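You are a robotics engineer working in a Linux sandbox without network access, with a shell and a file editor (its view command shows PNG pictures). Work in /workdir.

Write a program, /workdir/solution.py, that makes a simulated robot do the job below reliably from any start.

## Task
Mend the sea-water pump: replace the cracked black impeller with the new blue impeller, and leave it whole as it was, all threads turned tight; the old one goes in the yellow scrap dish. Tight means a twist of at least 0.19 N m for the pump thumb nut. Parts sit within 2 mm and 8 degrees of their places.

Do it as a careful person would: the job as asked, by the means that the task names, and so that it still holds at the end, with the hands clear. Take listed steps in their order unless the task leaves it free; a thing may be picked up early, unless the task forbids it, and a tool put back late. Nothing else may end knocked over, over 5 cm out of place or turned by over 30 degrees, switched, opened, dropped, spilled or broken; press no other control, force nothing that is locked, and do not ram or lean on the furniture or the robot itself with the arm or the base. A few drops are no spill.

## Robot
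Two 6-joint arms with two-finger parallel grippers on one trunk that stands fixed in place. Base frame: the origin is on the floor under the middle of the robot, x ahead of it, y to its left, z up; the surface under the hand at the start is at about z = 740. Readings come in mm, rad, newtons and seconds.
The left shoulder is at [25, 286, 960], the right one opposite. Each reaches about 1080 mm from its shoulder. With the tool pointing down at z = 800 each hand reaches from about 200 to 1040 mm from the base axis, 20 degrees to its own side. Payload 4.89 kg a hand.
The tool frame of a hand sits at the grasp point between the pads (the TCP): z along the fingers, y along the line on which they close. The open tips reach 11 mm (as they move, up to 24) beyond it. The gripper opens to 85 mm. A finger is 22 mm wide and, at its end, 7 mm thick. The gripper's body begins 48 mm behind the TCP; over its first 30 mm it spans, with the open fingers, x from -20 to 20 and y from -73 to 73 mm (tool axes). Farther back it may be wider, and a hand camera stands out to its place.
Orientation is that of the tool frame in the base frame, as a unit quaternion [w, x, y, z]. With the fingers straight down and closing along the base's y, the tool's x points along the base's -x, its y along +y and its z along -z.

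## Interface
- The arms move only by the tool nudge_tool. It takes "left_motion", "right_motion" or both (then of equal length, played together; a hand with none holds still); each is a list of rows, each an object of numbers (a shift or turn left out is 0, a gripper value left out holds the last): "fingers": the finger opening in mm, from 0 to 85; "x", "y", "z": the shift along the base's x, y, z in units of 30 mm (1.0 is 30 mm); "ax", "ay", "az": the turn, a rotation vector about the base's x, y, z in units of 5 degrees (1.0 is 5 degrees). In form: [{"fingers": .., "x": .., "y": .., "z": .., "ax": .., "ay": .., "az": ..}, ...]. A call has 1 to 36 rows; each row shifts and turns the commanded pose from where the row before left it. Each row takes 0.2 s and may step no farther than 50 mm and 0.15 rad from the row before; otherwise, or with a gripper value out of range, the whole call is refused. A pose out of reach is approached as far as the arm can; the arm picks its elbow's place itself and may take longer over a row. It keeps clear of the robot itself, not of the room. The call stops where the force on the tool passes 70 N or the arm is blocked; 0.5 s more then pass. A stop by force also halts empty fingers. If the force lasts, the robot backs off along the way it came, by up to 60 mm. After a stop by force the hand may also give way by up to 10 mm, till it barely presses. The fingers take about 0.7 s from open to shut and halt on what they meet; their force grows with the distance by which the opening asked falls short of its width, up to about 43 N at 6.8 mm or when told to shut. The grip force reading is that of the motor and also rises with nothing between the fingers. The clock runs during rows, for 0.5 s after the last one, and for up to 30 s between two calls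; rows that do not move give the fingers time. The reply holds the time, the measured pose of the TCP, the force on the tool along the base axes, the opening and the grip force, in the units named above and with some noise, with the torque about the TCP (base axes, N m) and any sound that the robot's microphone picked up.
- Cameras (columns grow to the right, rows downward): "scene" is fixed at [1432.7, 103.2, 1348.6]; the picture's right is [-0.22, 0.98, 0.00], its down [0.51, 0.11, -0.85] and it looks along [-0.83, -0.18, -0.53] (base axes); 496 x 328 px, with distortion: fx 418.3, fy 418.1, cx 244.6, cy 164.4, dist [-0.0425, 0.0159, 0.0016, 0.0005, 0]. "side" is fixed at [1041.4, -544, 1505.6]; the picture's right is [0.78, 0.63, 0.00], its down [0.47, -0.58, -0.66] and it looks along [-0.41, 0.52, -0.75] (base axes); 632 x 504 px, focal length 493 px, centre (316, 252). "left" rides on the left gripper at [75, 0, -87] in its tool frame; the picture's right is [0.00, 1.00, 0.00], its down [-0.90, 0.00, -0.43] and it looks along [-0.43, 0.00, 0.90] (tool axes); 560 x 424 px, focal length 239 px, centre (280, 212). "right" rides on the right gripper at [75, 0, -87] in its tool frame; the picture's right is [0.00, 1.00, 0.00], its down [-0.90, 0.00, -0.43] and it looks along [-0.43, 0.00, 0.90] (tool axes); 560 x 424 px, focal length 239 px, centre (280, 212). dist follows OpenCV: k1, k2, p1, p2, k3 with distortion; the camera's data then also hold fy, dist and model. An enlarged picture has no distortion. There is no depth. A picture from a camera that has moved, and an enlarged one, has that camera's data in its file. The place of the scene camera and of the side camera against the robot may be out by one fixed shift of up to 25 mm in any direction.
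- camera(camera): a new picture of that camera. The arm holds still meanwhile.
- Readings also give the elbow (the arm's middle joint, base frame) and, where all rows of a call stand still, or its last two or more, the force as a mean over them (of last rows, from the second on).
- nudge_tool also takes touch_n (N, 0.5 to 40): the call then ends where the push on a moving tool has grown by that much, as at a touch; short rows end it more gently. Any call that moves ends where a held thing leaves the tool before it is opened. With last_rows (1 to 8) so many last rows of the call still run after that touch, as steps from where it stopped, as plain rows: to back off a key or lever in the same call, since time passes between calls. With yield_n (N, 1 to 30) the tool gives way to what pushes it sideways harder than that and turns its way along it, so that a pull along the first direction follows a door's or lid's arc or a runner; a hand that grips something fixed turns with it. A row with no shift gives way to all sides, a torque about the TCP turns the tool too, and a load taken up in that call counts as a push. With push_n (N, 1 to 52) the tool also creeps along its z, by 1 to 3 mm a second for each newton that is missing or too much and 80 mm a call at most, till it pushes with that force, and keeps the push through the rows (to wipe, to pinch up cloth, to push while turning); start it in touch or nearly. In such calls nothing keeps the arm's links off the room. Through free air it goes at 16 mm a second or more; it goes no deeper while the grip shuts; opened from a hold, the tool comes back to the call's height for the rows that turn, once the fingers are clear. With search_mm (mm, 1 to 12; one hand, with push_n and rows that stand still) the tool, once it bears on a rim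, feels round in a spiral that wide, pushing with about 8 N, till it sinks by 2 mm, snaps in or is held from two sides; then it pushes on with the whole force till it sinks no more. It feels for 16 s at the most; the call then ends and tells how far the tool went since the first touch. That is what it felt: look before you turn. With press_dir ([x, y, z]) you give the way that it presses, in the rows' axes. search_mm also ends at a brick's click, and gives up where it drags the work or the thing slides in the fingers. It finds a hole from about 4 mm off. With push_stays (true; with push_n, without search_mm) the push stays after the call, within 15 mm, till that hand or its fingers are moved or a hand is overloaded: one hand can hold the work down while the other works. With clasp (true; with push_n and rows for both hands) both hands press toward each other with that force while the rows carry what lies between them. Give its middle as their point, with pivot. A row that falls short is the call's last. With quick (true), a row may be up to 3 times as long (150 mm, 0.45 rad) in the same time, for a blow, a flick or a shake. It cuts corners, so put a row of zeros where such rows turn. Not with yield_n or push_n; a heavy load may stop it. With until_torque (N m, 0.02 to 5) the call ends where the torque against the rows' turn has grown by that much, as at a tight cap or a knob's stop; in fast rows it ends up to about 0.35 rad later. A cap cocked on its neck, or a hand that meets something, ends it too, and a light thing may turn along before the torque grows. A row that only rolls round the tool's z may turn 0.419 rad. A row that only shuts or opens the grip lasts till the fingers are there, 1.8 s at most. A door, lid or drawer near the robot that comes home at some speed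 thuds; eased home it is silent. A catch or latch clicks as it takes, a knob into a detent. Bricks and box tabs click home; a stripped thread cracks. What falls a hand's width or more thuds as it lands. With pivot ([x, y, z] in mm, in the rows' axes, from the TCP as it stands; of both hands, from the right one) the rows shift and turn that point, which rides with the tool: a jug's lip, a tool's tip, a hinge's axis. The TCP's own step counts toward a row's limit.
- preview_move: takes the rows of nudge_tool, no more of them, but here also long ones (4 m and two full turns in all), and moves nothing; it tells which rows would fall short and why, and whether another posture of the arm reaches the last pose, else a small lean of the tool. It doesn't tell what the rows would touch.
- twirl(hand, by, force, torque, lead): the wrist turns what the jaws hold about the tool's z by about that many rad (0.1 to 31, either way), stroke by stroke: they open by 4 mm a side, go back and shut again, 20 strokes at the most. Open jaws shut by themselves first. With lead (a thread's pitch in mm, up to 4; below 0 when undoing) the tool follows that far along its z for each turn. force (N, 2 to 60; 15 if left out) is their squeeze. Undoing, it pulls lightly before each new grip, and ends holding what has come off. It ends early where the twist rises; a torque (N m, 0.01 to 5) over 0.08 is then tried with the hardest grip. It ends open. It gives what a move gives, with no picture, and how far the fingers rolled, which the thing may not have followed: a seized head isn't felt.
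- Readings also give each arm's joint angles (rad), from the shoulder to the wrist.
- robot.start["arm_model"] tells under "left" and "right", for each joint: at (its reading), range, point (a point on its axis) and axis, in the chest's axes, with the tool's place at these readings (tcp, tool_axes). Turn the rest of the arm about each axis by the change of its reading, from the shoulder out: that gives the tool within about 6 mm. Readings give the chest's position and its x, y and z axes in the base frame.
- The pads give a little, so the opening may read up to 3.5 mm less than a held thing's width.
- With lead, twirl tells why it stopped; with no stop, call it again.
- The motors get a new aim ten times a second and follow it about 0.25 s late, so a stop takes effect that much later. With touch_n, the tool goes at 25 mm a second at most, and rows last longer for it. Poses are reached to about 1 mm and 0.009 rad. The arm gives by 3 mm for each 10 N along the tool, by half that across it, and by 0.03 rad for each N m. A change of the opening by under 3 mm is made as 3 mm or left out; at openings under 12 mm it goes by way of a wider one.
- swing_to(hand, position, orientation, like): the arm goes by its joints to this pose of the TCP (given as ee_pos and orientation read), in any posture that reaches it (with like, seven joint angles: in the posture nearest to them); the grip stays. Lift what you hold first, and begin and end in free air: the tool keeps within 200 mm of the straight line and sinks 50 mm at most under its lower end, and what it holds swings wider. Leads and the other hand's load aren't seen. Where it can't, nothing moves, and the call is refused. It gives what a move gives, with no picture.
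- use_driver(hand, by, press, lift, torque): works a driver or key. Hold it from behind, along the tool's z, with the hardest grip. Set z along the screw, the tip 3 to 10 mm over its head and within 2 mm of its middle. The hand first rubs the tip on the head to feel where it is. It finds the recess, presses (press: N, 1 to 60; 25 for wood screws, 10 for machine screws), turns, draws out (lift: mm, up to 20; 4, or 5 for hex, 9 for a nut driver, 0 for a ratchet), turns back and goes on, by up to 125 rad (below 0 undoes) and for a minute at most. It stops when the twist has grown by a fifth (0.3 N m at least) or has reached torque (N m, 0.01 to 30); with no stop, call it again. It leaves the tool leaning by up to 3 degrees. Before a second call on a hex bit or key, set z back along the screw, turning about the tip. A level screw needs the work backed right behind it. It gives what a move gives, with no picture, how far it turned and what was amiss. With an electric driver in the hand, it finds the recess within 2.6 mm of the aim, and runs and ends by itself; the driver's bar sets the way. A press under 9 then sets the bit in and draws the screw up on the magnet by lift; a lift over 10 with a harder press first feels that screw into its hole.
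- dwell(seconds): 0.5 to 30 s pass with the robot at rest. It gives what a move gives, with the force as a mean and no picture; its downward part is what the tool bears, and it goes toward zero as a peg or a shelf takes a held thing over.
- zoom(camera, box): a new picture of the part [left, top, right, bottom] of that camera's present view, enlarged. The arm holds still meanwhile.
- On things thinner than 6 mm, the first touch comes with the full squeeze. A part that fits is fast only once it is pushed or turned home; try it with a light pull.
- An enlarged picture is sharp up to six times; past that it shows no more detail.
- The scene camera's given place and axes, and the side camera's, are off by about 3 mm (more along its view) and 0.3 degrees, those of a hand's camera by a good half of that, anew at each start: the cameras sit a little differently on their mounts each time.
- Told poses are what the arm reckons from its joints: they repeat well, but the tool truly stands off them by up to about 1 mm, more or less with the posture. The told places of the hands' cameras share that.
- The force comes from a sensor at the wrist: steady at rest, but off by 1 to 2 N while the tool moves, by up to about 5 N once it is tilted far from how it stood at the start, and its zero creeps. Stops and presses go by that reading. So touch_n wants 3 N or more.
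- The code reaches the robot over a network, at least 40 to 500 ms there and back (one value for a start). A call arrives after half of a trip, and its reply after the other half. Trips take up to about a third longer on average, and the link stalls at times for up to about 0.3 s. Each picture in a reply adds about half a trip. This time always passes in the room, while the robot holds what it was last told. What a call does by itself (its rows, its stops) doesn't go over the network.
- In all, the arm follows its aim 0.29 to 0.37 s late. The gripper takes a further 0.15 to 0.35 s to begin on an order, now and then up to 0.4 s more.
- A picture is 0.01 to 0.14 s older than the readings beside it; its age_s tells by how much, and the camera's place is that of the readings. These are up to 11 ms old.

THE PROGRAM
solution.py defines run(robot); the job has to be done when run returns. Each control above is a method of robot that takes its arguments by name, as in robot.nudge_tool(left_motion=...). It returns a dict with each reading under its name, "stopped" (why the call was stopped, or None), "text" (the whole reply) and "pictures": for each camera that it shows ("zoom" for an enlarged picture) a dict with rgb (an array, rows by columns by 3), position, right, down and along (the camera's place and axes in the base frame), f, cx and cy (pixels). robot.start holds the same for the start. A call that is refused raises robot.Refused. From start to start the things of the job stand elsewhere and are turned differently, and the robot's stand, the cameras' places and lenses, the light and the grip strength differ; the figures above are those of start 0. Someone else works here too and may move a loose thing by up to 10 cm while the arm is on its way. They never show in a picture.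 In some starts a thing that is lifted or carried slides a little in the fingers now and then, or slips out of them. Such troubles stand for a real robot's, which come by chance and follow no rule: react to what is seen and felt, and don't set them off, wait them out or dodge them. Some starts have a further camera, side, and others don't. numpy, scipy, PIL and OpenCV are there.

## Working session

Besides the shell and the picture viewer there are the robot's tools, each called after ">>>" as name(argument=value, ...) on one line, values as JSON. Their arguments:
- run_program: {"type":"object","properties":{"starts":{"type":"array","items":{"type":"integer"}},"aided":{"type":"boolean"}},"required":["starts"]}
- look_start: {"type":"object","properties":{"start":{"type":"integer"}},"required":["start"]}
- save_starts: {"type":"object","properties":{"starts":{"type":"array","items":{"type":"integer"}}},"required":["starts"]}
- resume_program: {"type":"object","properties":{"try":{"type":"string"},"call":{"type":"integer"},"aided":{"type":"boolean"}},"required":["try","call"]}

Start 0 reads:
time_s: 0.0
left_ee_pos: [538.3, 156.9, 1085.6]
left_orientation: [0.0, 0.0, 1.0, 0.0]
left_ft_force: [0.1, 0.1, -0.1]
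left_ft_torque: [-0.01, 0.01, 0.01]
left_width: 85.3
left_grasp_force: 0.1
left_joint angles: [0.255, 0.096, 0.0, 1.616, 1.712, 1.571, 0.255]
left_elbow: [98.1, 403.0, 1382.8]
right_ee_pos: [553.9, -318.9, 1057.4]
right_orientation: [0.0, 0.0, 1.0, 0.0]
right_ft_force: [0.1, 0.2, 0.1]
right_ft_torque: [-0.03, 0.01, 0.0]
right_width: 85.3
right_grasp_force: 0.2
right_joint angles: [-0.066, 0.009, 0.0, 1.784, 1.791, 1.571, -0.068]
right_elbow: [63.9, -413.1, 1385.1]
chest position: [-0.1, -0.1, 960.2]
chest axes: [[1.0, -0.0002, 0.0], [0.0002, 1.0, 0.0], [0.0, 0.0, 1.0]]
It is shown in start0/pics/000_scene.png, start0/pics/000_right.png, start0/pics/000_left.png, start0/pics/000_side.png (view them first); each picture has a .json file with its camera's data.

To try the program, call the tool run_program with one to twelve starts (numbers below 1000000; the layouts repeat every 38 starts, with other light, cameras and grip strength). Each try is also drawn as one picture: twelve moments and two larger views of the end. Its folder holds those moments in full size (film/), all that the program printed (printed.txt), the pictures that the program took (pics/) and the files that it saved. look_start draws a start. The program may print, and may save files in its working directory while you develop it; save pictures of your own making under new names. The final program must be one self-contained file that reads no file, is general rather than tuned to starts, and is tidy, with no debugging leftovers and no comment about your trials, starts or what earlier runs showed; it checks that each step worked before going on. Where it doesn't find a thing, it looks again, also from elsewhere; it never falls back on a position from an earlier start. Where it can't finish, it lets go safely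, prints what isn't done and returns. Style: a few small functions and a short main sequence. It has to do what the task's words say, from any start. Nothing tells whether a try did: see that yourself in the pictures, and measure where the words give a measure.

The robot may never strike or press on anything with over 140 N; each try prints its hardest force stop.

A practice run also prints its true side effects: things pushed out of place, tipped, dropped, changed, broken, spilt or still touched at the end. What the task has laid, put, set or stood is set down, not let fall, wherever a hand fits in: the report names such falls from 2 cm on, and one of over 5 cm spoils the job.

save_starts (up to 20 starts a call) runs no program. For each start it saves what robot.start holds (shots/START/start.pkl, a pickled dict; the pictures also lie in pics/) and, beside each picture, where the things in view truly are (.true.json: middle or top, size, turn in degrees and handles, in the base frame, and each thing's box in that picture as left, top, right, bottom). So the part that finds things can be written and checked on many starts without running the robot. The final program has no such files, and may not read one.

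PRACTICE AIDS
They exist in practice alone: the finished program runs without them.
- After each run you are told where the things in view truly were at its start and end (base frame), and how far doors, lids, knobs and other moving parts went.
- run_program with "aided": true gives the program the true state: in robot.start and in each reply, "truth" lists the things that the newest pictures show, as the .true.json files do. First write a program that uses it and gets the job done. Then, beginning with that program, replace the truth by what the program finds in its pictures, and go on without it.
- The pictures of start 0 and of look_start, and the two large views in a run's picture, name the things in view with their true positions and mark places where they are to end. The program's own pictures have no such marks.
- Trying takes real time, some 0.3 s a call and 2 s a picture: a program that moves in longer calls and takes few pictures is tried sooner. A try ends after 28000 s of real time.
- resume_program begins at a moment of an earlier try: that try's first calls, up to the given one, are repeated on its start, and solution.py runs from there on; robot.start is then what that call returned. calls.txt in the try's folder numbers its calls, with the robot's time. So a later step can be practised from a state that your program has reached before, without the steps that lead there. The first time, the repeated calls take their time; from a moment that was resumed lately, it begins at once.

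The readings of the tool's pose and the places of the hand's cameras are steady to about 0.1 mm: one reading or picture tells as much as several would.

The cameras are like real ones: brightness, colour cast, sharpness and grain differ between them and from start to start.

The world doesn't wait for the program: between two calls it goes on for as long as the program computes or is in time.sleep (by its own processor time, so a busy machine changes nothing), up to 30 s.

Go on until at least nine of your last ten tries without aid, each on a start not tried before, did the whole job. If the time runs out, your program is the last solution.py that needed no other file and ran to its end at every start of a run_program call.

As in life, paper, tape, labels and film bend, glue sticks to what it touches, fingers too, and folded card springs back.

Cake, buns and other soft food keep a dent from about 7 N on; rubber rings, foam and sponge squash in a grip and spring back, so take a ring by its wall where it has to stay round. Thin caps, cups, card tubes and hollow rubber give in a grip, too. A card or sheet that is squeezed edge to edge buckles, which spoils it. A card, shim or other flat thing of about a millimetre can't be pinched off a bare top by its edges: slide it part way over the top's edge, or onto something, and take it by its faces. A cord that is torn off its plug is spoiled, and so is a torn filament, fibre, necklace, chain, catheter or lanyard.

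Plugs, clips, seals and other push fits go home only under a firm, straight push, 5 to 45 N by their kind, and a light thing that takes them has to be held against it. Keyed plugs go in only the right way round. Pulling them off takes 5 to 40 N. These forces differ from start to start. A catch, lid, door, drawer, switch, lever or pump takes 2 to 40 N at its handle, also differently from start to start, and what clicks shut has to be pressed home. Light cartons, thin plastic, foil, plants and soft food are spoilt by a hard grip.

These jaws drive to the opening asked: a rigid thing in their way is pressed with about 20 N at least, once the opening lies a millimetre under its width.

```bash
cd /workdir; ls -laR . | head -60; cat start0/pics/*.json; nproc; free -g; python3 -V
```

```text
.:
total 16
drwxr-xr-x  4 agent agent 4096 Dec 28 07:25 .
drwxr-xr-x 22 root  root  4096 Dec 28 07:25 ..
drwxr-xr-x  2 agent agent 4096 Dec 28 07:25 pics
drwxr-xr-x  3 agent agent 4096 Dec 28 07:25 start0

./pics:
total 8
drwxr-xr-x 2 agent agent 4096 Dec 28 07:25 .
drwxr-xr-x 4 agent agent 4096 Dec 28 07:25 ..

./start0:
total 12
drwxr-xr-x 3 agent agent 4096 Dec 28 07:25 .
drwxr-xr-x 4 agent agent 4096 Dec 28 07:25 ..
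drwxr-xr-x 2 agent agent 4096 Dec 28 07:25 pics

./start0/pics:
total 1440
drwxr-xr-x 2 agent agent   4096 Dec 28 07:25 .
drwxr-xr-x 3 agent agent   4096 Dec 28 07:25 ..
-rw-r--r-- 1 agent agent    195 Jan  1  1970 000_left.json
-rw-r--r-- 1 agent agent 318692 Jan  1  1970 000_left.png
-rw-r--r-- 1 agent agent    193 Jan  1  1970 000_right.json
-rw-r--r-- 1 agent agent 377631 Jan  1  1970 000_right.png
-rw-r--r-- 1 agent agent    272 Jan  1  1970 000_scene.json
-rw-r--r-- 1 agent agent 260502 Jan  1  1970 000_scene.png
-rw-r--r-- 1 agent agent    195 Jan  1  1970 000_side.json
-rw-r--r-- 1 agent agent 486095 Jan  1  1970 000_side.png
{"position": [463.1, 156.3, 1173.3], "right": [-0.0004, 1.0, -0.0003], "down": [0.9028, 0.0004, 0.4302], "along": [0.4302, -0.0001, -0.9028], "f": 238.8, "cx": 280.0, "cy": 212.0, "age_s": 0.108}{"position": [479.6, -318.7, 1144.5], "right": [-0.0014, 1.0, -0.0006], "down": [0.9027, 0.0015, 0.4303], "along": [0.4303, -0.0, -0.9027], "f": 238.8, "cx": 280.0, "cy": 212.0, "age_s": 0.115}{"position": [1432.7, 103.2, 1348.6], "right": [-0.2176, 0.976, 0.0], "down": [0.5141, 0.1146, -0.85], "along": [-0.8297, -0.1849, -0.5267], "f": 418.3, "cx": 244.6, "cy": 164.4, "fy": 418.1, "dist": [-0.0425, 0.0159, 0.0016, 0.0005, 0], "model": "radial", "age_s": 0.107}{"position": [1041.4, -544.0, 1505.6], "right": [0.7798, 0.626, 0.0], "down": [0.469, -0.5842, -0.6624], "along": [-0.4147, 0.5166, -0.7491], "f": 492.8, "cx": 316.0, "cy": 252.0, "age_s": 0.105}2
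               total        used        free      shared  buff/cache   available
Mem:               3           0           3           0           0           3
Swap:              0           0           0
Python 3.13.15
```

View /workdir/start0/pics/000_scene.png

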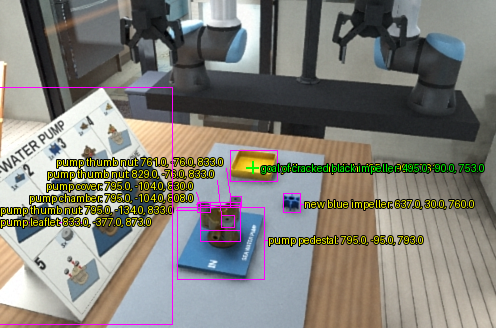

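View /workdir/start0/pics/000_right.png

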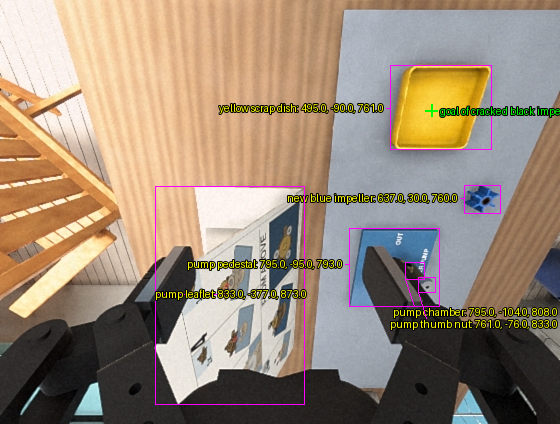

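View /workdir/start0/pics/000_left.png

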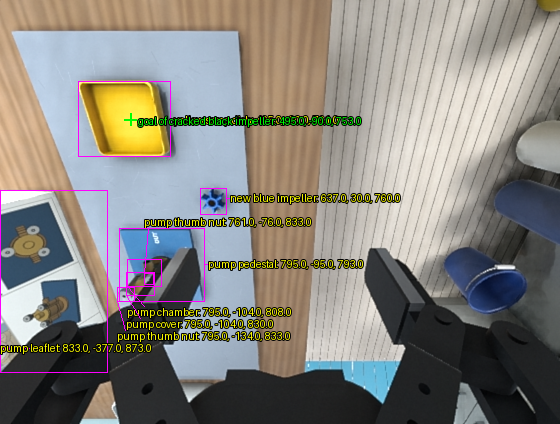

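View /workdir/start0/pics/000_side.png

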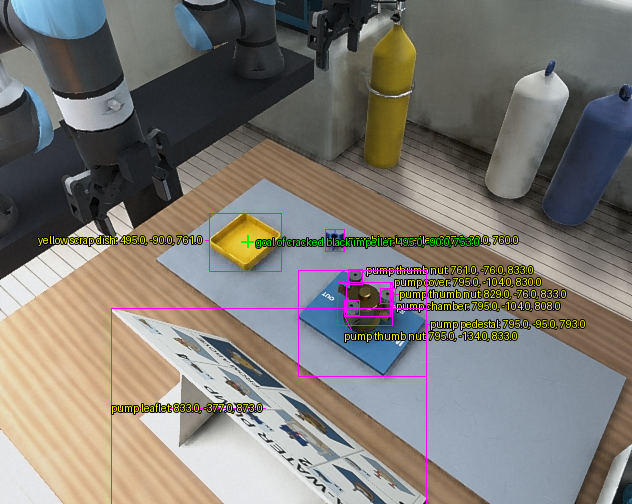

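>>> save_starts(starts=[0,1,2,3,4,5,6,7,8,9,10,11,12,13,14,15,16,17,18,19])

```text
shots/0: start.pkl, pics/000_scene.true.json, pics/000_right.true.json, pics/000_left.true.json, pics/000_side.true.json
shots/1: start.pkl, pics/000_scene.true.json, pics/000_right.true.json, pics/000_left.true.json, pics/000_side.true.json
shots/2: start.pkl, pics/000_scene.true.json, pics/000_right.true.json, pics/000_left.true.json, pics/000_side.true.json
shots/3: start.pkl, pics/000_scene.true.json, pics/000_right.true.json, pics/000_left.true.json, pics/000_side.true.json
shots/4: start.pkl, pics/000_scene.true.json, pics/000_right.true.json, pics/000_left.true.json, pics/000_side.true.json
shots/5: start.pkl, pics/000_scene.true.json, pics/000_right.true.json, pics/000_left.true.json, pics/000_side.true.json
shots/6: start.pkl, pics/000_scene.true.json, pics/000_right.true.json, pics/000_left.true.json, pics/000_side.true.json
shots/7: start.pkl, pics/000_scene.true.json, pics/000_right.true.json, pics/000_left.true.json, pics/000_side.true.json
shots/8: start.pkl, pics/000_scene.true.json, pics/000_right.true.json, pics/000_left.true.json, pics/000_side.true.json
shots/9: start.pkl, pics/000_scene.true.json, pics/000_right.true.json, pics/000_left.true.json, pics/000_side.true.json
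shots/10: start.pkl, pics/000_scene.true.json, pics/000_right.true.json, pics/000_left.true.json, pics/000_side.true.json
shots/11: start.pkl, pics/000_scene.true.json, pics/000_right.true.json, pics/000_left.true.json, pics/000_side.true.json
shots/12: start.pkl, pics/000_scene.true.json, pics/000_right.true.json, pics/000_left.true.json, pics/000_side.true.json
shots/13: start.pkl, pics/000_scene.true.json, pics/000_right.true.json, pics/000_left.true.json, pics/000_side.true.json
shots/14: start.pkl, pics/000_scene.true.json, pics/000_right.true.json, pics/000_left.true.json, pics/000_side.true.json
shots/15: start.pkl, pics/000_scene.true.json, pics/000_right.true.json, pics/000_left.true.json, pics/000_side.true.json
shots/16: start.pkl, pics/000_scene.true.json, pics/000_right.true.json, pics/000_left.true.json, pics/000_side.true.json
shots/17: start.pkl, pics/000_scene.true.json, pics/000_right.true.json, pics/000_left.true.json, pics/000_side.true.json
shots/18: start.pkl, pics/000_scene.true.json, pics/000_right.true.json, pics/000_left.true.json, pics/000_side.true.json
shots/19: start.pkl, pics/000_scene.true.json, pics/000_right.true.json, pics/000_left.true.json, pics/000_side.true.json
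```

```bash
cd /workdir; ls shots/0 shots/0/pics; cat shots/0/pics/000_side.true.json; echo; python3 -c "
import pickle
s=pickle.load(open('shots/0/start.pkl','rb'))
for k,v in s.items():
    if k=='pictures':
        for c,p in v.items(): print(c,{a:(b.shape if a=='rgb' else b) for a,b in p.items()})
    else: print(k,':',v)
"; pip list 2>/dev/null
```

```text
shots/0:
pics
start.pkl

shots/0/pics:
000_left.json
000_left.png
000_left.true.json
000_right.json
000_right.png
000_right.true.json
000_scene.json
000_scene.png
000_scene.true.json
000_side.json
000_side.png
000_side.true.json
{"time_s": 0.0, "things": [{"name": "new blue impeller", "centre": [637.0, 30.0, 760.0], "size": [44.0, 40.0, 22.0], "yaw": 3.0, "tilt": 0, "foot_top_z": [749.0, 771.0], "box": [325, 229, 344, 251]}, {"name": "pump chamber", "centre": [795.0, -104.0, 808.0], "size": [108.0, 76.0, 26.0], "yaw": 180.0, "tilt": 0, "foot_top_z": [795.0, 821.0], "box": [337, 282, 392, 325]}, {"name": "pump cover", "centre": [795.0, -104.0, 830.0], "size": [83.0, 76.0, 19.0], "yaw": 180.0, "tilt": 0, "foot_top_z": [821.0, 840.0], "box": [346, 282, 390, 316]}, {"name": "pump thumb nut", "centre": [795.0, -134.0, 833.0], "size": [25.0, 25.0, 15.0], "yaw": 180.0, "tilt": 0, "foot_top_z": [826.0, 841.0], "box": [344, 300, 359, 315]}, {"name": "pump thumb nut", "centre": [829.0, -76.0, 833.0], "size": [25.0, 25.0, 15.0], "yaw": 180.0, "tilt": 0, "foot_top_z": [826.0, 841.0], "box": [380, 288, 395, 303]}, {"name": "pump thumb nut", "centre": [761.0, -76.0, 833.0], "size": [25.0, 25.0, 15.0], "yaw": 180.0, "tilt": 0, "foot_top_z": [826.0, 841.0], "box": [348, 269, 362, 284]}, {"name": "yellow scrap dish inside", "top": [495.0, -90.0, 753.0], "size": [104.0, 104.0], "yaw": 180.0}, {"name": "pump leaflet", "centre": [833.0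, -377.0, 873.0], "size": [420.0, 193.0, 265.0], "yaw": 179.0, "tilt": 0, "foot_top_z": [740.0, 1005.0], "box": [111, 308, 426, 504]}, {"name": "yellow scrap dish", "centre": [495.0, -90.0, 761.0], "size": [110.0, 110.0, 25.0], "yaw": 180.0, "tilt": 0, "foot_top_z": [749.0, 774.0], "box": [209, 213, 281, 271]}, {"name": "pump pedestal", "centre": [795.0, -95.0, 793.0], "size": [190.0, 140.0, 88.0], "yaw": 180.0, "tilt": 0, "foot_top_z": [749.0, 837.0], "box": [298, 270, 426, 376]}]}
stopped : None
text : time_s: 0.0
left_ee_pos: [538.3, 156.9, 1085.6]
left_orientation: [0.0, 0.0, 1.0, 0.0]
left_ft_force: [0.1, 0.1, -0.1]
left_ft_torque: [-0.01, 0.01, 0.01]
left_width: 85.3
left_grasp_force: 0.1
left_joint angles: [0.255, 0.096, 0.0, 1.616, 1.712, 1.571, 0.255]
left_elbow: [98.1, 403.0, 1382.8]
right_ee_pos: [553.9, -318.9, 1057.4]
right_orientation: [0.0, 0.0, 1.0, 0.0]
right_ft_force: [0.1, 0.2, 0.1]
right_ft_torque: [-0.03, 0.01, 0.0]
right_width: 85.3
right_grasp_force: 0.2
right_joint angles: [-0.066, 0.009, 0.0, 1.784, 1.791, 1.571, -0.068]
right_elbow: [63.9, -413.1, 1385.1]
chest position: [-0.1, -0.1, 960.2]
chest axes: [[1.0, -0.0002, 0.0], [0.0002, 1.0, 0.0], [0.0, 0.0, 1.0]]
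time_s : 0.0
left_ee_pos : [538.3, 156.9, 1085.6]
left_orientation : [0.0, 0.0, 1.0, 0.0]
left_ft_force : [0.1, 0.1, -0.1]
left_ft_torque : [-0.01, 0.01, 0.01]
left_width : 85.3
left_grasp_force : 0.1
left_joint angles : [0.255, 0.096, 0.0, 1.616, 1.712, 1.571, 0.255]
left_elbow : [98.1, 403.0, 1382.8]
right_ee_pos : [553.9, -318.9, 1057.4]
right_orientation : [0.0, 0.0, 1.0, 0.0]
right_ft_force : [0.1, 0.2, 0.1]
right_ft_torque : [-0.03, 0.01, 0.0]
right_width : 85.3
right_grasp_force : 0.2
right_joint angles : [-0.066, 0.009, 0.0, 1.784, 1.791, 1.571, -0.068]
right_elbow : [63.9, -413.1, 1385.1]
chest position : [-0.1, -0.1, 960.2]
chest axes : [[1.0, -0.0002, 0.0], [0.0002, 1.0, 0.0], [0.0, 0.0, 1.0]]
scene {'position': array([1432.7,  103.2, 1348.6]), 'right': array([-0.2176,  0.976 ,  0.    ]), 'down': array([ 0.5141,  0.1146, -0.85  ]), 'along': array([-0.8297, -0.1849, -0.5267]), 'f': 418.3, 'cx': 244.6, 'cy': 164.4, 'fy': 418.1, 'dist': array([-0.0425,  0.0159,  0.0016,  0.0005,  0.    ]), 'model': 'radial', 'age_s': 0.107, 'rgb': (328, 496, 3)}
right {'position': array([ 479.6, -318.7, 1144.5]), 'right': array([-1.4e-03,  1.0e+00, -6.0e-04]), 'down': array([0.9027, 0.0015, 0.4303]), 'along': array([ 0.4303, -0.    , -0.9027]), 'f': 238.8, 'cx': 280.0, 'cy': 212.0, 'age_s': 0.115, 'rgb': (424, 560, 3)}
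left {'position': array([ 463.1,  156.3, 1173.3]), 'right': array([-4.e-04,  1.e+00, -3.e-04]), 'down': array([9.028e-01, 4.000e-04, 4.302e-01]), 'along': array([ 4.302e-01, -1.000e-04, -9.028e-01]), 'f': 238.8, 'cx': 280.0, 'cy': 212.0, 'age_s': 0.108, 'rgb': (424, 560, 3)}
side {'position': array([1041.4, -544. , 1505.6]), 'right': array([0.7798, 0.626 , 0.    ]), 'down': array([ 0.469 , -0.5842, -0.6624]), 'along': array([-0.4147,  0.5166, -0.7491]), 'f': 492.8, 'cx': 316.0, 'cy': 252.0, 'age_s': 0.105, 'rgb': (504, 632, 3)}
arm_model : {'left': {'at': [0.25482, 0.09634, 0.00017, 1.616, 1.71269, 1.57062, 0.25447], 'range': [[-2.96706, 2.96706], [-1.65806, 1.95477], [0.0, 0.0], [0.03491, 2.86234], [-1.15192, 4.76475], [-2.96706, 2.96706], [-3.05433, 3.05433]], 'point': [[60.0, 420.0, 0.0], [25.2, 286.5, 0.0], [25.2, 286.5, 0.0], [97.8, 402.9, 423.0], [473.3, 305.1, 367.7], [441.3, 182.2, 367.7], [538.1, 157.0, 267.8]], 'axis': [[0.0, 0.0, -1.0], [0.252, 0.9677, 0.0], [0.0, 0.0, 0.0], [0.252, 0.9677, 0.0], [-0.252, -0.9677, 0.0], [0.9677, -0.252, 0.0003], [-0.0003, 0.0003, 1.0]], 'slides': [False, False, False, False, False, False, False], 'tcp': [538.2, 157.0, 125.7], 'tool_axes': [[-1.0, 0.0002, -0.0003], [0.0002, 1.0, -0.0003], [0.0003, -0.0003, -1.0]]}, 'right': {'at': [-0.06667, 0.0082, 0.0, 1.78285, 1.79141, 1.57132, -0.06737], 'range': [[-2.96706, 2.96706], [-1.65806, 1.95477], [0.0, 0.0], [0.03491, 2.86234], [-1.15192, 4.76475], [-2.96706, 2.96706], [-3.05433, 3.05433]], 'point': [[60.0, -420.0, 0.0], [69.2, -282.3, 0.0], [69.2, -282.3, 0.0], [63.9, -413.2, 425.0], [445.6, -438.7, 339.4], [454.1, -312.0, 339.4], [553.9, -318.7, 239.4]], 'axis': [[0.0, 0.0, 1.0], [0.0666, 0.9978, 0.0], [0.0, 0.0, 0.0], [0.0666, 0.9978, 0.0], [-0.0666, -0.9978, 0.0], [-0.9978, 0.0666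, -0.0005], [0.0004, -0.0005, -1.0]], 'slides': [False, False, False, False, False, False, False], 'tcp': [553.9, -318.8, 97.4], 'tool_axes': [[-1.0, -0.0007, -0.0004], [-0.0007, 1.0, -0.0005], [0.0004, -0.0005, -1.0]]}}
```

>>> save_starts(starts=[20,21,22,23,24,25,26,27,28,29,30,31,32,33,34,35,36,37,38,39])

```text
shots/20: start.pkl, pics/000_scene.true.json, pics/000_right.true.json, pics/000_left.true.json, pics/000_side.true.json
shots/21: start.pkl, pics/000_scene.true.json, pics/000_right.true.json, pics/000_left.true.json, pics/000_side.true.json
shots/22: start.pkl, pics/000_scene.true.json, pics/000_right.true.json, pics/000_left.true.json, pics/000_side.true.json
shots/23: start.pkl, pics/000_scene.true.json, pics/000_right.true.json, pics/000_left.true.json, pics/000_side.true.json
shots/24: start.pkl, pics/000_scene.true.json, pics/000_right.true.json, pics/000_left.true.json, pics/000_side.true.json
shots/25: start.pkl, pics/000_scene.true.json, pics/000_right.true.json, pics/000_left.true.json, pics/000_side.true.json
shots/26: start.pkl, pics/000_scene.true.json, pics/000_right.true.json, pics/000_left.true.json, pics/000_side.true.json
shots/27: start.pkl, pics/000_scene.true.json, pics/000_right.true.json, pics/000_left.true.json, pics/000_side.true.json
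shots/28: start.pkl, pics/000_scene.true.json, pics/000_right.true.json, pics/000_left.true.json, pics/000_side.true.json
shots/29: start.pkl, pics/000_scene.true.json, pics/000_right.true.json, pics/000_left.true.json, pics/000_side.true.json
shots/30: start.pkl, pics/000_scene.true.json, pics/000_right.true.json, pics/000_left.true.json, pics/000_side.true.json
shots/31: start.pkl, pics/000_scene.true.json, pics/000_right.true.json, pics/000_left.true.json, pics/000_side.true.json
shots/32: start.pkl, pics/000_scene.true.json, pics/000_right.true.json, pics/000_left.true.json, pics/000_side.true.json
shots/33: start.pkl, pics/000_scene.true.json, pics/000_right.true.json, pics/000_left.true.json, pics/000_side.true.json
shots/34: start.pkl, pics/000_scene.true.json, pics/000_right.true.json, pics/000_left.true.json, pics/000_side.true.json
shots/35: start.pkl, pics/000_scene.true.json, pics/000_right.true.json, pics/000_left.true.json, pics/000_side.true.json
shots/36: start.pkl, pics/000_scene.true.json, pics/000_right.true.json, pics/000_left.true.json, pics/000_side.true.json
shots/37: start.pkl, pics/000_scene.true.json, pics/000_right.true.json, pics/000_left.true.json, pics/000_side.true.json
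shots/38: start.pkl, pics/000_scene.true.json, pics/000_right.true.json, pics/000_left.true.json, pics/000_side.true.json
shots/39: start.pkl, pics/000_scene.true.json, pics/000_right.true.json, pics/000_left.true.json, pics/000_side.true.json
```

```bash
cd /workdir; cat > summ.py <<'E'
import pickle,json,glob,numpy as np
for i in range(40):
    s=pickle.load(open(f'shots/{i}/start.pkl','rb'))
    th={}
    for f in glob.glob(f'shots/{i}/pics/*.true.json'):
        for t in json.load(open(f))['things']:
            th[(t['name'],tuple(t.get('centre',t.get('top'))))]=t
    print(i, list(s['pictures']), 'L',s['left_ee_pos'],'R',s['right_ee_pos'],'chest',s['chest position'], s['left_orientation'], s['right_orientation'])
    print('    ',' | '.join(f"{k[0].replace('pump ','')[:9]} {[int(x) for x in k[1]]} {int(t['yaw'])}" for k,t in sorted(th.items()) if 'inside' not in k[0] and 'cover' not in k[0] and 'nut' not in k[0]))
E
python3 summ.py
```

```text
0 ['scene', 'right', 'left', 'side'] L [538.3, 156.9, 1085.6] R [553.9, -318.9, 1057.4] chest [-0.1, -0.1, 960.2] [0.0, 0.0, 1.0, 0.0] [0.0, 0.0, 1.0, 0.0]
     new blue  [637, 30, 760] 3 | chamber [795, -104, 808] 180 | leaflet [833, -377, 873] 179 | pedestal [795, -95, 793] 180 | yellow sc [495, -90, 761] 180
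1 ['scene', 'right', 'left', 'side'] L [610.2, 393.1, 1081.5] R [593.7, -219.8, 1126.7] chest [0.1, 0.1, 960.0] [0.0, 0.0, 1.0, 0.0] [0.0, 0.0, 1.0, 0.0]
     new blue  [608, 174, 760] -136 | chamber [795, 46, 808] 180 | leaflet [760, -224, 873] -175
2 ['scene', 'right', 'left', 'side'] L [529.0, 186.9, 1089.4] R [504.7, -242.9, 1116.1] chest [0.1, 0.2, 960.1] [0.001, -0.001, 1.0, -0.001] [-0.001, 0.001, 1.0, 0.001]
     new blue  [697, 56, 760] -175 | chamber [845, -104, 808] 180 | leaflet [780, -374, 873] 178 | yellow sc [545, -90, 761] 180
3 ['scene', 'right', 'left', 'side'] L [619.1, 225.7, 1055.3] R [644.0, -254.4, 1053.8] chest [-0.1, 0.1, 960.0] [-0.001, 0.002, 1.0, 0.0] [0.0, 0.0, 1.0, 0.0]
     new blue  [642, 16, 760] 49 | chamber [795, -54, 808] 180 | kit board [795, -20, 744] 180 | leaflet [762, -314, 873] -178 | pedestal [795, -45, 793] 180 | yellow sc [495, -40, 761] 180
4 ['scene', 'right', 'left', 'side'] L [635.7, 354.4, 1076.7] R [542.6, -140.4, 1058.4] chest [0.1, 0.1, 960.1] [0.0, -0.001, 1.0, 0.0] [0.0, 0.0, 1.0, 0.0]
     new blue  [648, 172, 760] 134 | chamber [795, 46, 808] 180 | leaflet [753, -221, 873] -180 | pedestal [795, 55, 793] 180 | yellow sc [495, 60, 761] 180
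5 ['scene', 'right', 'left', 'side'] L [502.6, 247.1, 1113.3] R [515.3, -221.1, 1124.7] chest [0.1, 0.0, 960.1] [-0.001, 0.0, 1.0, 0.0] [0.001, 0.001, 1.0, 0.001]
     new blue  [701, 66, 760] -169 | chamber [845, -4, 808] 180 | yellow sc [545, 10, 761] 180
6 ['scene', 'right', 'left', 'side'] L [624.6, 338.6, 1109.2] R [695.0, -294.8, 1042.2] chest [0.0, 0.1, 960.1] [0.001, 0.0, 1.0, 0.0] [0.0, 0.0, 1.0, 0.0]
     new blue  [657, 74, 760] 127 | chamber [795, -4, 808] 180 | leaflet [760, -277, 873] 175 | pedestal [795, 5, 793] 180
7 ['scene', 'right', 'left', 'side'] L [536.9, 160.7, 1025.6] R [598.0, -342.2, 1056.3] chest [-0.1, 0.0, 960.0] [0.0, 0.0, 1.0, 0.0] [0.0, -0.001, 1.0, 0.0]
     new blue  [627, -48, 760] -76 | chamber [795, -154, 808] 180 | kit board [795, -120, 744] 180 | leaflet [821, -417, 873] -176 | pedestal [795, -145, 793] 180 | yellow sc [495, -140, 761] 180
8 ['scene', 'right', 'left', 'side'] L [536.9, 311.9, 1060.4] R [605.9, -211.7, 1065.8] chest [0.2, -0.1, 960.2] [-0.001, 0.0, 1.0, 0.0] [0.0, 0.001, 1.0, 0.0]
     new blue  [678, 110, 760] 165 | chamber [845, 46, 808] 180 | leaflet [731, -229, 873] -174 | yellow sc [545, 60, 761] 180
9 ['scene', 'right', 'left', 'side'] L [606.4, 349.3, 1046.2] R [535.1, -167.4, 1028.0] chest [-0.1, 0.1, 960.1] [0.0, 0.0, 1.0, -0.001] [0.0, 0.0, 1.0, 0.0]
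     new blue  [660, 90, 760] -72 | chamber [795, -4, 808] 180 | kit board [795, 30, 744] 180 | leaflet [761, -273, 873] -174 | pedestal [795, 5, 793] 180 | yellow sc [495, 10, 761] 180
10 ['scene', 'right', 'left', 'side'] L [549.3, 111.6, 1032.7] R [635.3, -285.6, 1068.2] chest [0.1, -0.0, 959.9] [0.0, 0.0, 1.0, -0.001] [0.0, 0.0, 1.0, 0.0]
     new blue  [587, 4, 760] 167 | chamber [795, -104, 808] 180 | kit board [795, -70, 744] 180 | leaflet [716, -377, 873] 179 | pedestal [795, -95, 793] 180 | yellow sc [495, -90, 761] 180
11 ['scene', 'right', 'left', 'side'] L [501.0, 319.2, 1060.7] R [584.6, -212.0, 1117.1] chest [0.0, 0.1, 960.0] [0.0, 0.0, 1.0, 0.0] [-0.001, 0.001, 1.0, 0.0]
     new blue  [672, 220, 760] -136 | chamber [795, 46, 808] 180 | leaflet [809, -213, 873] -179 | yellow sc [495, 60, 761] 180
12 ['scene', 'right', 'left', 'side'] L [541.4, 147.1, 1063.3] R [501.8, -249.3, 1080.4] chest [0.2, 0.0, 960.1] [0.001, -0.001, 1.0, -0.001] [0.0, 0.001, 1.0, 0.0]
     new blue  [741, 81, 760] -25 | chamber [895, -104, 808] 180 | leaflet [835, -374, 873] -176 | yellow sc [595, -90, 761] 180
13 ['scene', 'right', 'left', 'side'] L [573.9, 256.2, 1074.9] R [579.0, -205.0, 1035.9] chest [0.1, 0.0, 959.9] [0.0, 0.0, 1.0, -0.001] [-0.001, 0.001, 1.0, 0.001]
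     new blue  [620, 59, 760] -73 | chamber [845, -54, 808] 180 | kit board [845, -20, 744] 180 | leaflet [822, -305, 873] 178 | pedestal [845, -45, 793] 180 | yellow sc [545, -40, 761] 180
14 ['scene', 'right', 'left', 'side'] L [546.8, 121.3, 1118.0] R [521.1, -305.1, 1052.1] chest [-0.1, -0.0, 960.1] [0.0, 0.0, 1.0, 0.0] [0.0, 0.0, 1.0, 0.0]
     new blue  [644, -1, 760] 158 | chamber [795, -104, 808] 180 | leaflet [837, -371, 873] -175 | yellow sc [495, -90, 761] -180
15 ['scene', 'right', 'left', 'side'] L [525.9, 305.5, 1079.5] R [517.1, -217.3, 1057.3] chest [0.1, -0.1, 960.2] [-0.001, 0.0, 1.0, 0.0] [0.001, 0.001, 1.0, 0.0]
     new blue  [654, 152, 760] 111 | chamber [845, -4, 808] 180 | leaflet [764, -277, 873] 174 | yellow sc [545, 10, 761] 180
16 ['scene', 'right', 'left', 'side'] L [585.3, 226.7, 1045.8] R [527.8, -188.0, 1122.7] chest [-0.1, 0.1, 959.9] [0.001, 0.0, 1.0, 0.0] [0.0, 0.0, 1.0, 0.001]
     new blue  [690, 51, 760] -69 | chamber [845, -54, 808] 180 | yellow sc [545, -40, 761] 180
17 ['scene', 'right', 'left', 'side'] L [546.7, 124.6, 1043.5] R [651.5, -281.7, 1053.6] chest [-0.0, 0.1, 960.0] [0.0, 0.0, 1.0, 0.0] [0.0, 0.0, 1.0, 0.0]
     new blue  [564, 48, 760] 23 | chamber [795, -104, 808] 180 | kit board [795, -70, 744] 180 | leaflet [813, -378, 873] 179 | pedestal [795, -95, 793] 180 | yellow sc [495, -90, 761] 180
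18 ['scene', 'right', 'left', 'side'] L [514.2, 223.4, 1044.9] R [591.1, -390.1, 1035.1] chest [-0.1, 0.1, 959.9] [0.0, 0.0, 1.0, 0.0] [0.0, 0.0, 1.0, -0.001]
     new blue  [659, 41, 760] 81 | chamber [795, -104, 808] 180 | leaflet [791, -372, 873] 178 | yellow sc [495, -90, 761] 180
19 ['scene', 'right', 'left', 'side'] L [639.6, 224.1, 1069.2] R [522.3, -372.2, 1049.6] chest [-0.0, -0.0, 959.8] [0.0, 0.0, 1.0, 0.0] [0.0, 0.0, 1.0, 0.0]
     new blue  [711, -23, 760] 75 | chamber [895, -154, 808] 180 | leaflet [856, -421, 873] 176 | yellow sc [595, -140, 761] -180
20 ['scene', 'right', 'left', 'side'] L [610.9, 293.9, 1094.3] R [601.1, -189.9, 1116.9] chest [-0.0, -0.0, 960.1] [0.0, 0.0, 1.0, 0.0] [0.002, 0.0, 1.0, -0.001]
     new blue  [647, 120, 760] 54 | chamber [845, -4, 808] 180 | leaflet [856, -267, 873] -179 | yellow sc [545, 10, 761] 180
21 ['scene', 'right', 'left', 'side'] L [639.7, 243.1, 1061.2] R [585.0, -340.3, 1084.1] chest [0.1, -0.1, 960.0] [0.0, 0.001, 1.0, -0.002] [0.0, 0.0, 1.0, 0.0]
     new blue  [650, 74, 760] -129 | chamber [795, -104, 808] 180 | leaflet [832, -373, 873] 175 | yellow sc [495, -90, 761] 180
22 ['scene', 'right', 'left', 'side'] L [593.5, 261.8, 1073.3] R [590.4, -328.4, 1035.6] chest [0.0, 0.0, 959.9] [0.0, 0.001, 1.0, -0.002] [0.001, 0.0, 1.0, 0.0]
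     new blue  [653, 123, 760] 16 | chamber [795, -54, 808] 180 | leaflet [745, -320, 873] -179 | pedestal [795, -45, 793] 180 | yellow sc [495, -40, 761] 180
23 ['scene', 'right', 'left', 'side'] L [618.0, 143.2, 1021.7] R [554.7, -234.5, 1052.5] chest [0.2, 0.1, 959.8] [0.0, -0.001, 1.0, 0.0] [0.0, 0.0, 1.0, 0.0]
     new blue  [676, 27, 760] 53 | chamber [795, -104, 808] 180 | kit board [795, -70, 744] 180 | leaflet [820, -370, 873] 174 | pedestal [795, -95, 793] 180 | yellow sc [495, -90, 761] 180
24 ['scene', 'right', 'left', 'side'] L [607.9, 341.0, 1076.6] R [612.7, -207.9, 1113.1] chest [-0.1, 0.1, 960.0] [0.0, 0.0, 1.0, 0.0] [0.0, 0.0, 1.0, 0.0]
     new blue  [604, 71, 760] 127 | chamber [795, -4, 808] 180 | leaflet [741, -266, 873] 176 | pedestal [795, 5, 793] 180 | yellow sc [495, 10, 761] 180
25 ['scene', 'right', 'left', 'side'] L [532.3, 175.9, 1032.6] R [637.2, -404.0, 1120.5] chest [0.1, 0.2, 960.1] [0.0, 0.001, 1.0, 0.0] [0.0, 0.0, 1.0, -0.001]
     new blue  [559, 40, 760] 85 | chamber [795, -104, 808] 180 | leaflet [846, -377, 873] 178 | yellow sc [495, -90, 761] 180
26 ['scene', 'right', 'left', 'side'] L [616.2, 272.4, 1069.0] R [568.2, -205.4, 1090.9] chest [-0.2, -0.1, 960.1] [0.001, 0.0, 1.0, 0.0] [0.0, 0.0, 1.0, 0.0]
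     new blue  [630, 113, 760] 143 | chamber [795, -54, 808] 180 | leaflet [766, -326, 873] -174 | pedestal [795, -45, 793] 180 | yellow sc [495, -40, 761] 180
27 ['scene', 'right', 'left', 'side'] L [539.1, 153.4, 1109.5] R [565.5, -315.1, 1076.9] chest [0.1, -0.0, 959.9] [0.0, 0.0, 1.0, 0.0] [0.0, 0.0, 1.0, 0.0]
     new blue  [747, 14, 760] -112 | chamber [895, -104, 808] 180 | leaflet [769, -371, 873] -175 | yellow sc [595, -90, 761] 180
28 ['scene', 'right', 'left', 'side'] L [543.3, 243.5, 1061.3] R [531.7, -176.9, 1059.9] chest [-0.0, -0.1, 960.0] [0.001, 0.0, 1.0, 0.0] [0.0, 0.001, 1.0, 0.0]
     new blue  [588, 181, 760] 25 | chamber [795, -4, 808] 180 | leaflet [862, -258, 873] 178 | pedestal [795, 5, 793] 180 | yellow sc [495, 10, 761] 180
29 ['scene', 'right', 'left', 'side'] L [542.9, 140.3, 1076.3] R [600.3, -390.3, 1052.0] chest [-0.1, -0.0, 959.8] [0.0, 0.0, 1.0, 0.0] [0.0, 0.0, 1.0, -0.001]
     new blue  [550, 46, 760] -55 | chamber [795, -104, 808] 180 | leaflet [756, -369, 873] -179 | yellow sc [495, -90, 761] 180
30 ['scene', 'right', 'left', 'side'] L [524.0, 199.0, 1038.0] R [675.9, -376.7, 1039.6] chest [-0.2, 0.1, 960.2] [0.0, 0.0, 1.0, 0.0] [0.0, 0.0, 1.0, -0.001]
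     new blue  [618, 17, 760] -10 | chamber [845, -104, 808] 180 | leaflet [826, -364, 873] 179 | pedestal [845, -95, 793] 180 | yellow sc [545, -90, 761] 180
31 ['scene', 'right', 'left', 'side'] L [666.8, 389.5, 1076.8] R [627.3, -183.7, 1099.3] chest [0.0, -0.0, 959.9] [0.0, 0.0, 1.0, 0.0] [0.0, 0.0, 1.0, 0.0]
     new blue  [600, 115, 760] -52 | chamber [795, -4, 808] 180 | kit board [795, 30, 744] 180 | leaflet [753, -251, 873] 180 | pedestal [795, 5, 793] 180 | yellow sc [495, 10, 761] 180
32 ['scene', 'right', 'left', 'side'] L [535.2, 164.6, 1087.5] R [641.1, -352.7, 1109.7] chest [0.1, -0.0, 959.9] [0.0, 0.001, 1.0, 0.0] [0.001, 0.0, 1.0, -0.002]
     new blue  [722, -14, 760] 123 | chamber [845, -154, 808] 180 | leaflet [799, -413, 873] 178 | yellow sc [545, -140, 761] 180
33 ['scene', 'right', 'left', 'side'] L [532.1, 343.2, 1078.1] R [537.1, -161.1, 1072.5] chest [-0.1, 0.0, 960.0] [0.001, 0.001, 1.0, 0.0] [0.0, 0.0, 1.0, 0.001]
     new blue  [593, 123, 760] 162 | chamber [795, 46, 808] 180 | leaflet [837, -227, 873] 177 | yellow sc [495, 60, 761] 180
34 ['scene', 'right', 'left', 'side'] L [554.5, 371.6, 1112.8] R [547.6, -119.6, 1061.2] chest [-0.1, 0.0, 960.0] [-0.001, 0.0, 1.0, 0.0] [0.0, 0.001, 1.0, 0.0]
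     new blue  [633, 183, 760] -131 | chamber [845, 46, 808] 180 | leaflet [839, -223, 873] -176 | yellow sc [545, 60, 761] 180
35 ['scene', 'right', 'left', 'side'] L [543.3, 138.6, 1059.9] R [600.1, -318.2, 1106.6] chest [0.0, 0.0, 959.9] [0.0, -0.001, 1.0, -0.001] [0.0, 0.0, 1.0, 0.0]
     new blue  [664, 4, 760] 86 | chamber [795, -154, 808] 180 | leaflet [796, -411, 873] 178 | pedestal [795, -145, 793] 180 | yellow sc [495, -140, 761] 180
36 ['scene', 'right', 'left', 'side'] L [480.7, 287.2, 1107.0] R [521.7, -205.3, 1048.0] chest [0.1, 0.1, 960.0] [-0.001, -0.001, 1.0, 0.0] [0.0, 0.0, 1.0, 0.0]
     new blue  [647, 128, 760] 25 | chamber [795, 46, 808] 180 | leaflet [815, -211, 873] -179 | yellow sc [495, 60, 761] 180
37 ['scene', 'right', 'left', 'side'] L [623.7, 236.0, 1075.6] R [669.7, -310.6, 1033.5] chest [-0.1, 0.0, 960.1] [0.0, 0.001, 1.0, 0.0] [0.0, 0.0, 1.0, 0.0]
     new blue  [640, 46, 760] 179 | chamber [845, -104, 808] 180 | kit board [845, -70, 744] 180 | leaflet [859, -359, 873] 177 | pedestal [845, -95, 793] 180 | yellow sc [545, -90, 761] 180
38 ['scene', 'right', 'left', 'side'] L [530.8, 179.6, 1101.5] R [656.0, -339.9, 1056.4] chest [0.1, 0.2, 960.3] [0.0, 0.0, 1.0, 0.0] [0.001, 0.0, 1.0, 0.0]
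     new blue  [637, 30, 760] 3 | chamber [795, -104, 808] 180 | kit board [795, -70, 744] 180 | leaflet [833, -377, 873] 179 | pedestal [795, -95, 793] 180 | yellow sc [495, -90, 761] 180
39 ['scene', 'right', 'left', 'side'] L [559.8, 341.7, 1067.2] R [528.2, -187.6, 1083.8] chest [-0.0, 0.1, 960.1] [0.0, 0.0, 1.0, 0.0] [0.0, 0.0, 1.0, 0.0]
     new blue  [608, 174, 760] -136 | chamber [795, 46, 808] 180 | leaflet [760, -224, 873] -175 | yellow sc [495, 60, 761] -180
```

```bash
cd /workdir; cat > mont.py <<'E'
import sys
from PIL import Image
def mont(files,out,cols,scale=1.0,crop=None):
    ims=[Image.open(f).convert('RGB') for f in files]
    if crop: ims=[i.crop(crop) for i in ims]
    w=int(max(i.width for i in ims)*scale);h=int(max(i.height for i in ims)*scale)
    rows=(len(ims)+cols-1)//cols
    M=Image.new('RGB',(w*cols,h*rows))
    for k,i in enumerate(ims):
        M.paste(i.resize((int(i.width*scale),int(i.height*scale)),Image.LANCZOS),((k%cols)*w,(k//cols)*h))
    M.save(out)
if __name__=='__main__':
    mont(sys.argv[4:],sys.argv[1],int(sys.argv[2]),float(sys.argv[3]))
E
mkdir -p v; python3 mont.py v/a.png 4 0.8 $(for i in 0 1 2 3 4 5 6 7 8 9 10 11; do echo shots/$i/pics/000_scene.png; done); python3 mont.py v/b.png 4 0.7 $(for i in 0 1 2 3 4 5 6 7 8 9 10 11; do echo shots/$i/pics/000_side.png; done)
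```

```text
(no output)
```

View /workdir/v/a.png

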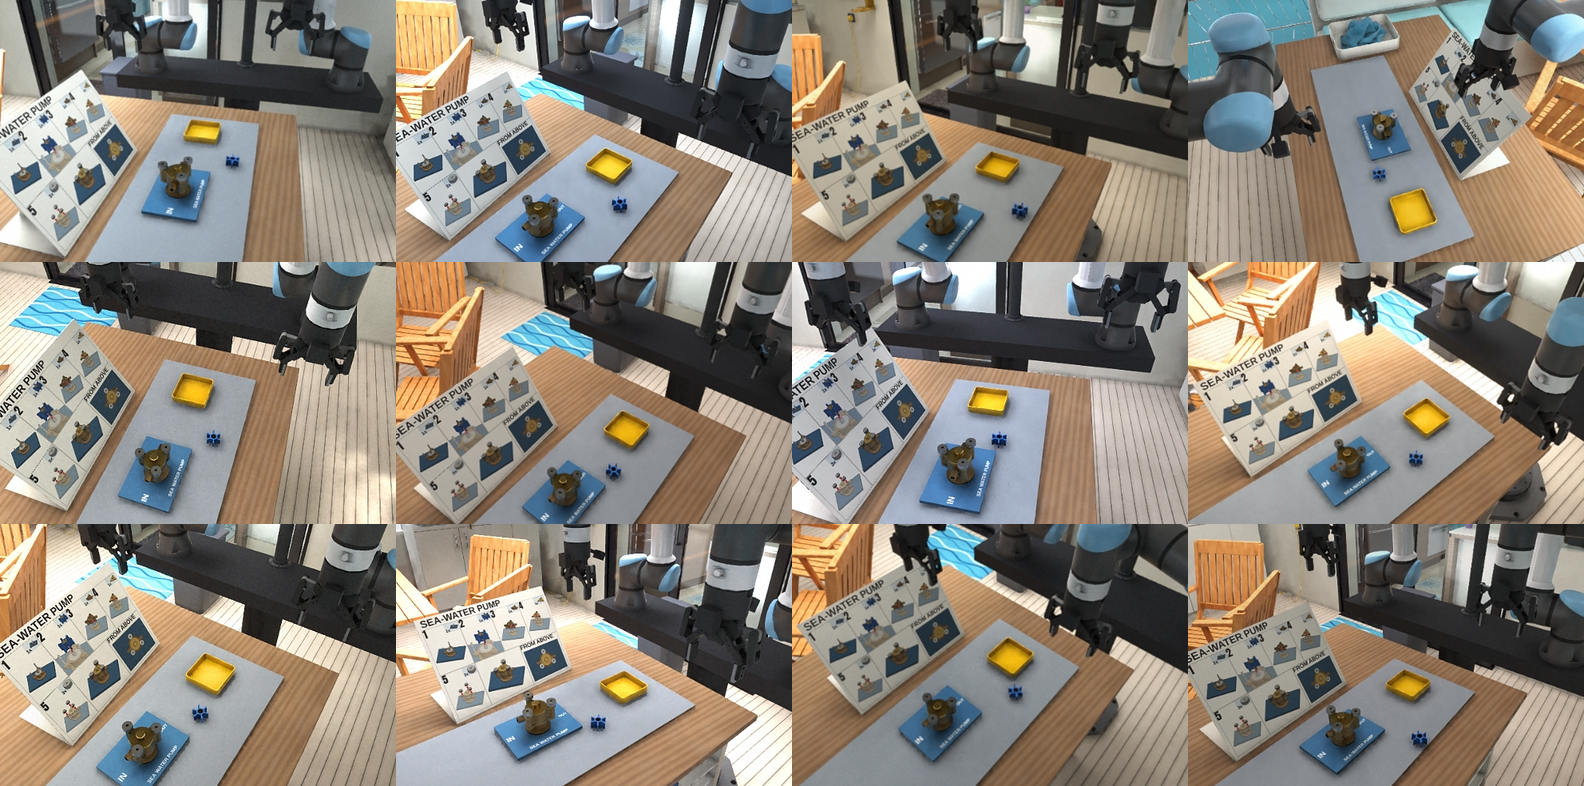

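View /workdir/v/b.png

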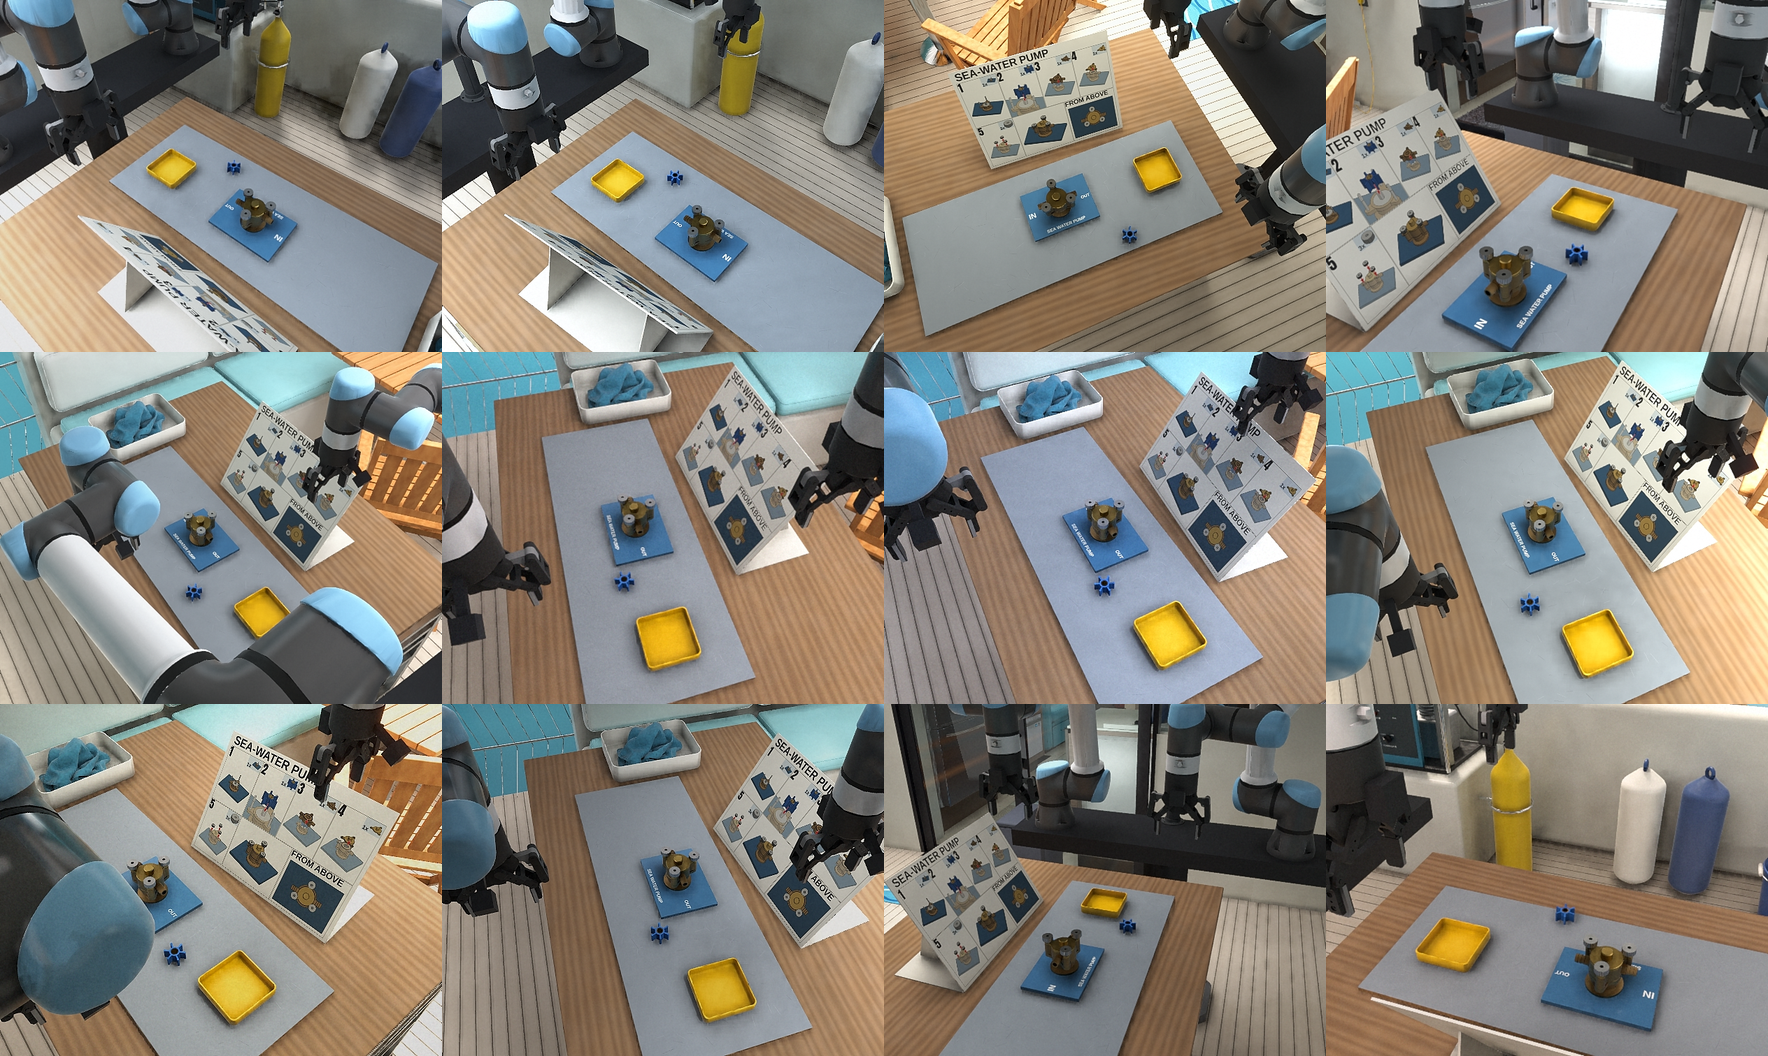

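```bash
cd /workdir; cat > solution.py <<'E'
import numpy as np
from scipy.spatial.transform import Rotation as Rot

def rot(q): return Rot.from_quat([q[1],q[2],q[3],q[0]])
DOWN = Rot.from_quat([0,1,0,0])
class Arm:
    def __init__(s,robot,side):
        s.r=robot; s.side=side; s.last=robot.start
        s.p=np.array(robot.start[side+'_ee_pos'],float); s.R=DOWN
    def go(s,p=None,R=None,fingers=None,step=45,**kw):
        p=s.p if p is None else np.array(p,float); R=s.R if R is None else R
        d=p-s.p; rv=(R*s.R.inv()).as_rotvec()
        n=max(1,int(np.ceil(max(np.linalg.norm(d)/step,np.linalg.norm(rv)/0.14))))
        row=dict(zip(('x','y','z','ax','ay','az'),map(float,np.r_[d/n/30,np.degrees(rv)/n/5])))
        if fingers is not None: row['fingers']=fingers
        s.last=s.r.nudge_tool(**{s.side+'_motion':[row]*n},**kw)
        s.p=p; s.R=R
        print(s.last['text'])
        return s.last
def run(robot):
    print(robot.start.get('truth'))
    L=Arm(robot,'left')
    robot.zoom(camera='side',box=[90,40,350,250])
    robot.zoom(camera='side',box=[95,70,225,180])
    robot.zoom(camera='side',box=[200,50,330,160])
    robot.zoom(camera='side',box=[100,140,240,250])
    robot.zoom(camera='side',box=[220,120,340,220])
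    robot.zoom(camera='side',box=[190,240,300,340])
    c=np.array([845,-104,830.])
    r=L.go(c+[20,0,130])
    print(list(r.keys()), list(r['pictures']))
    L.go(c+[40,0,60])
    robot.zoom(camera='left',box=[180,80,380,280])
    L.go([697+40,56,830])
    robot.zoom(camera='left',box=[220,100,340,220])
E
```

```text
(no output)
```

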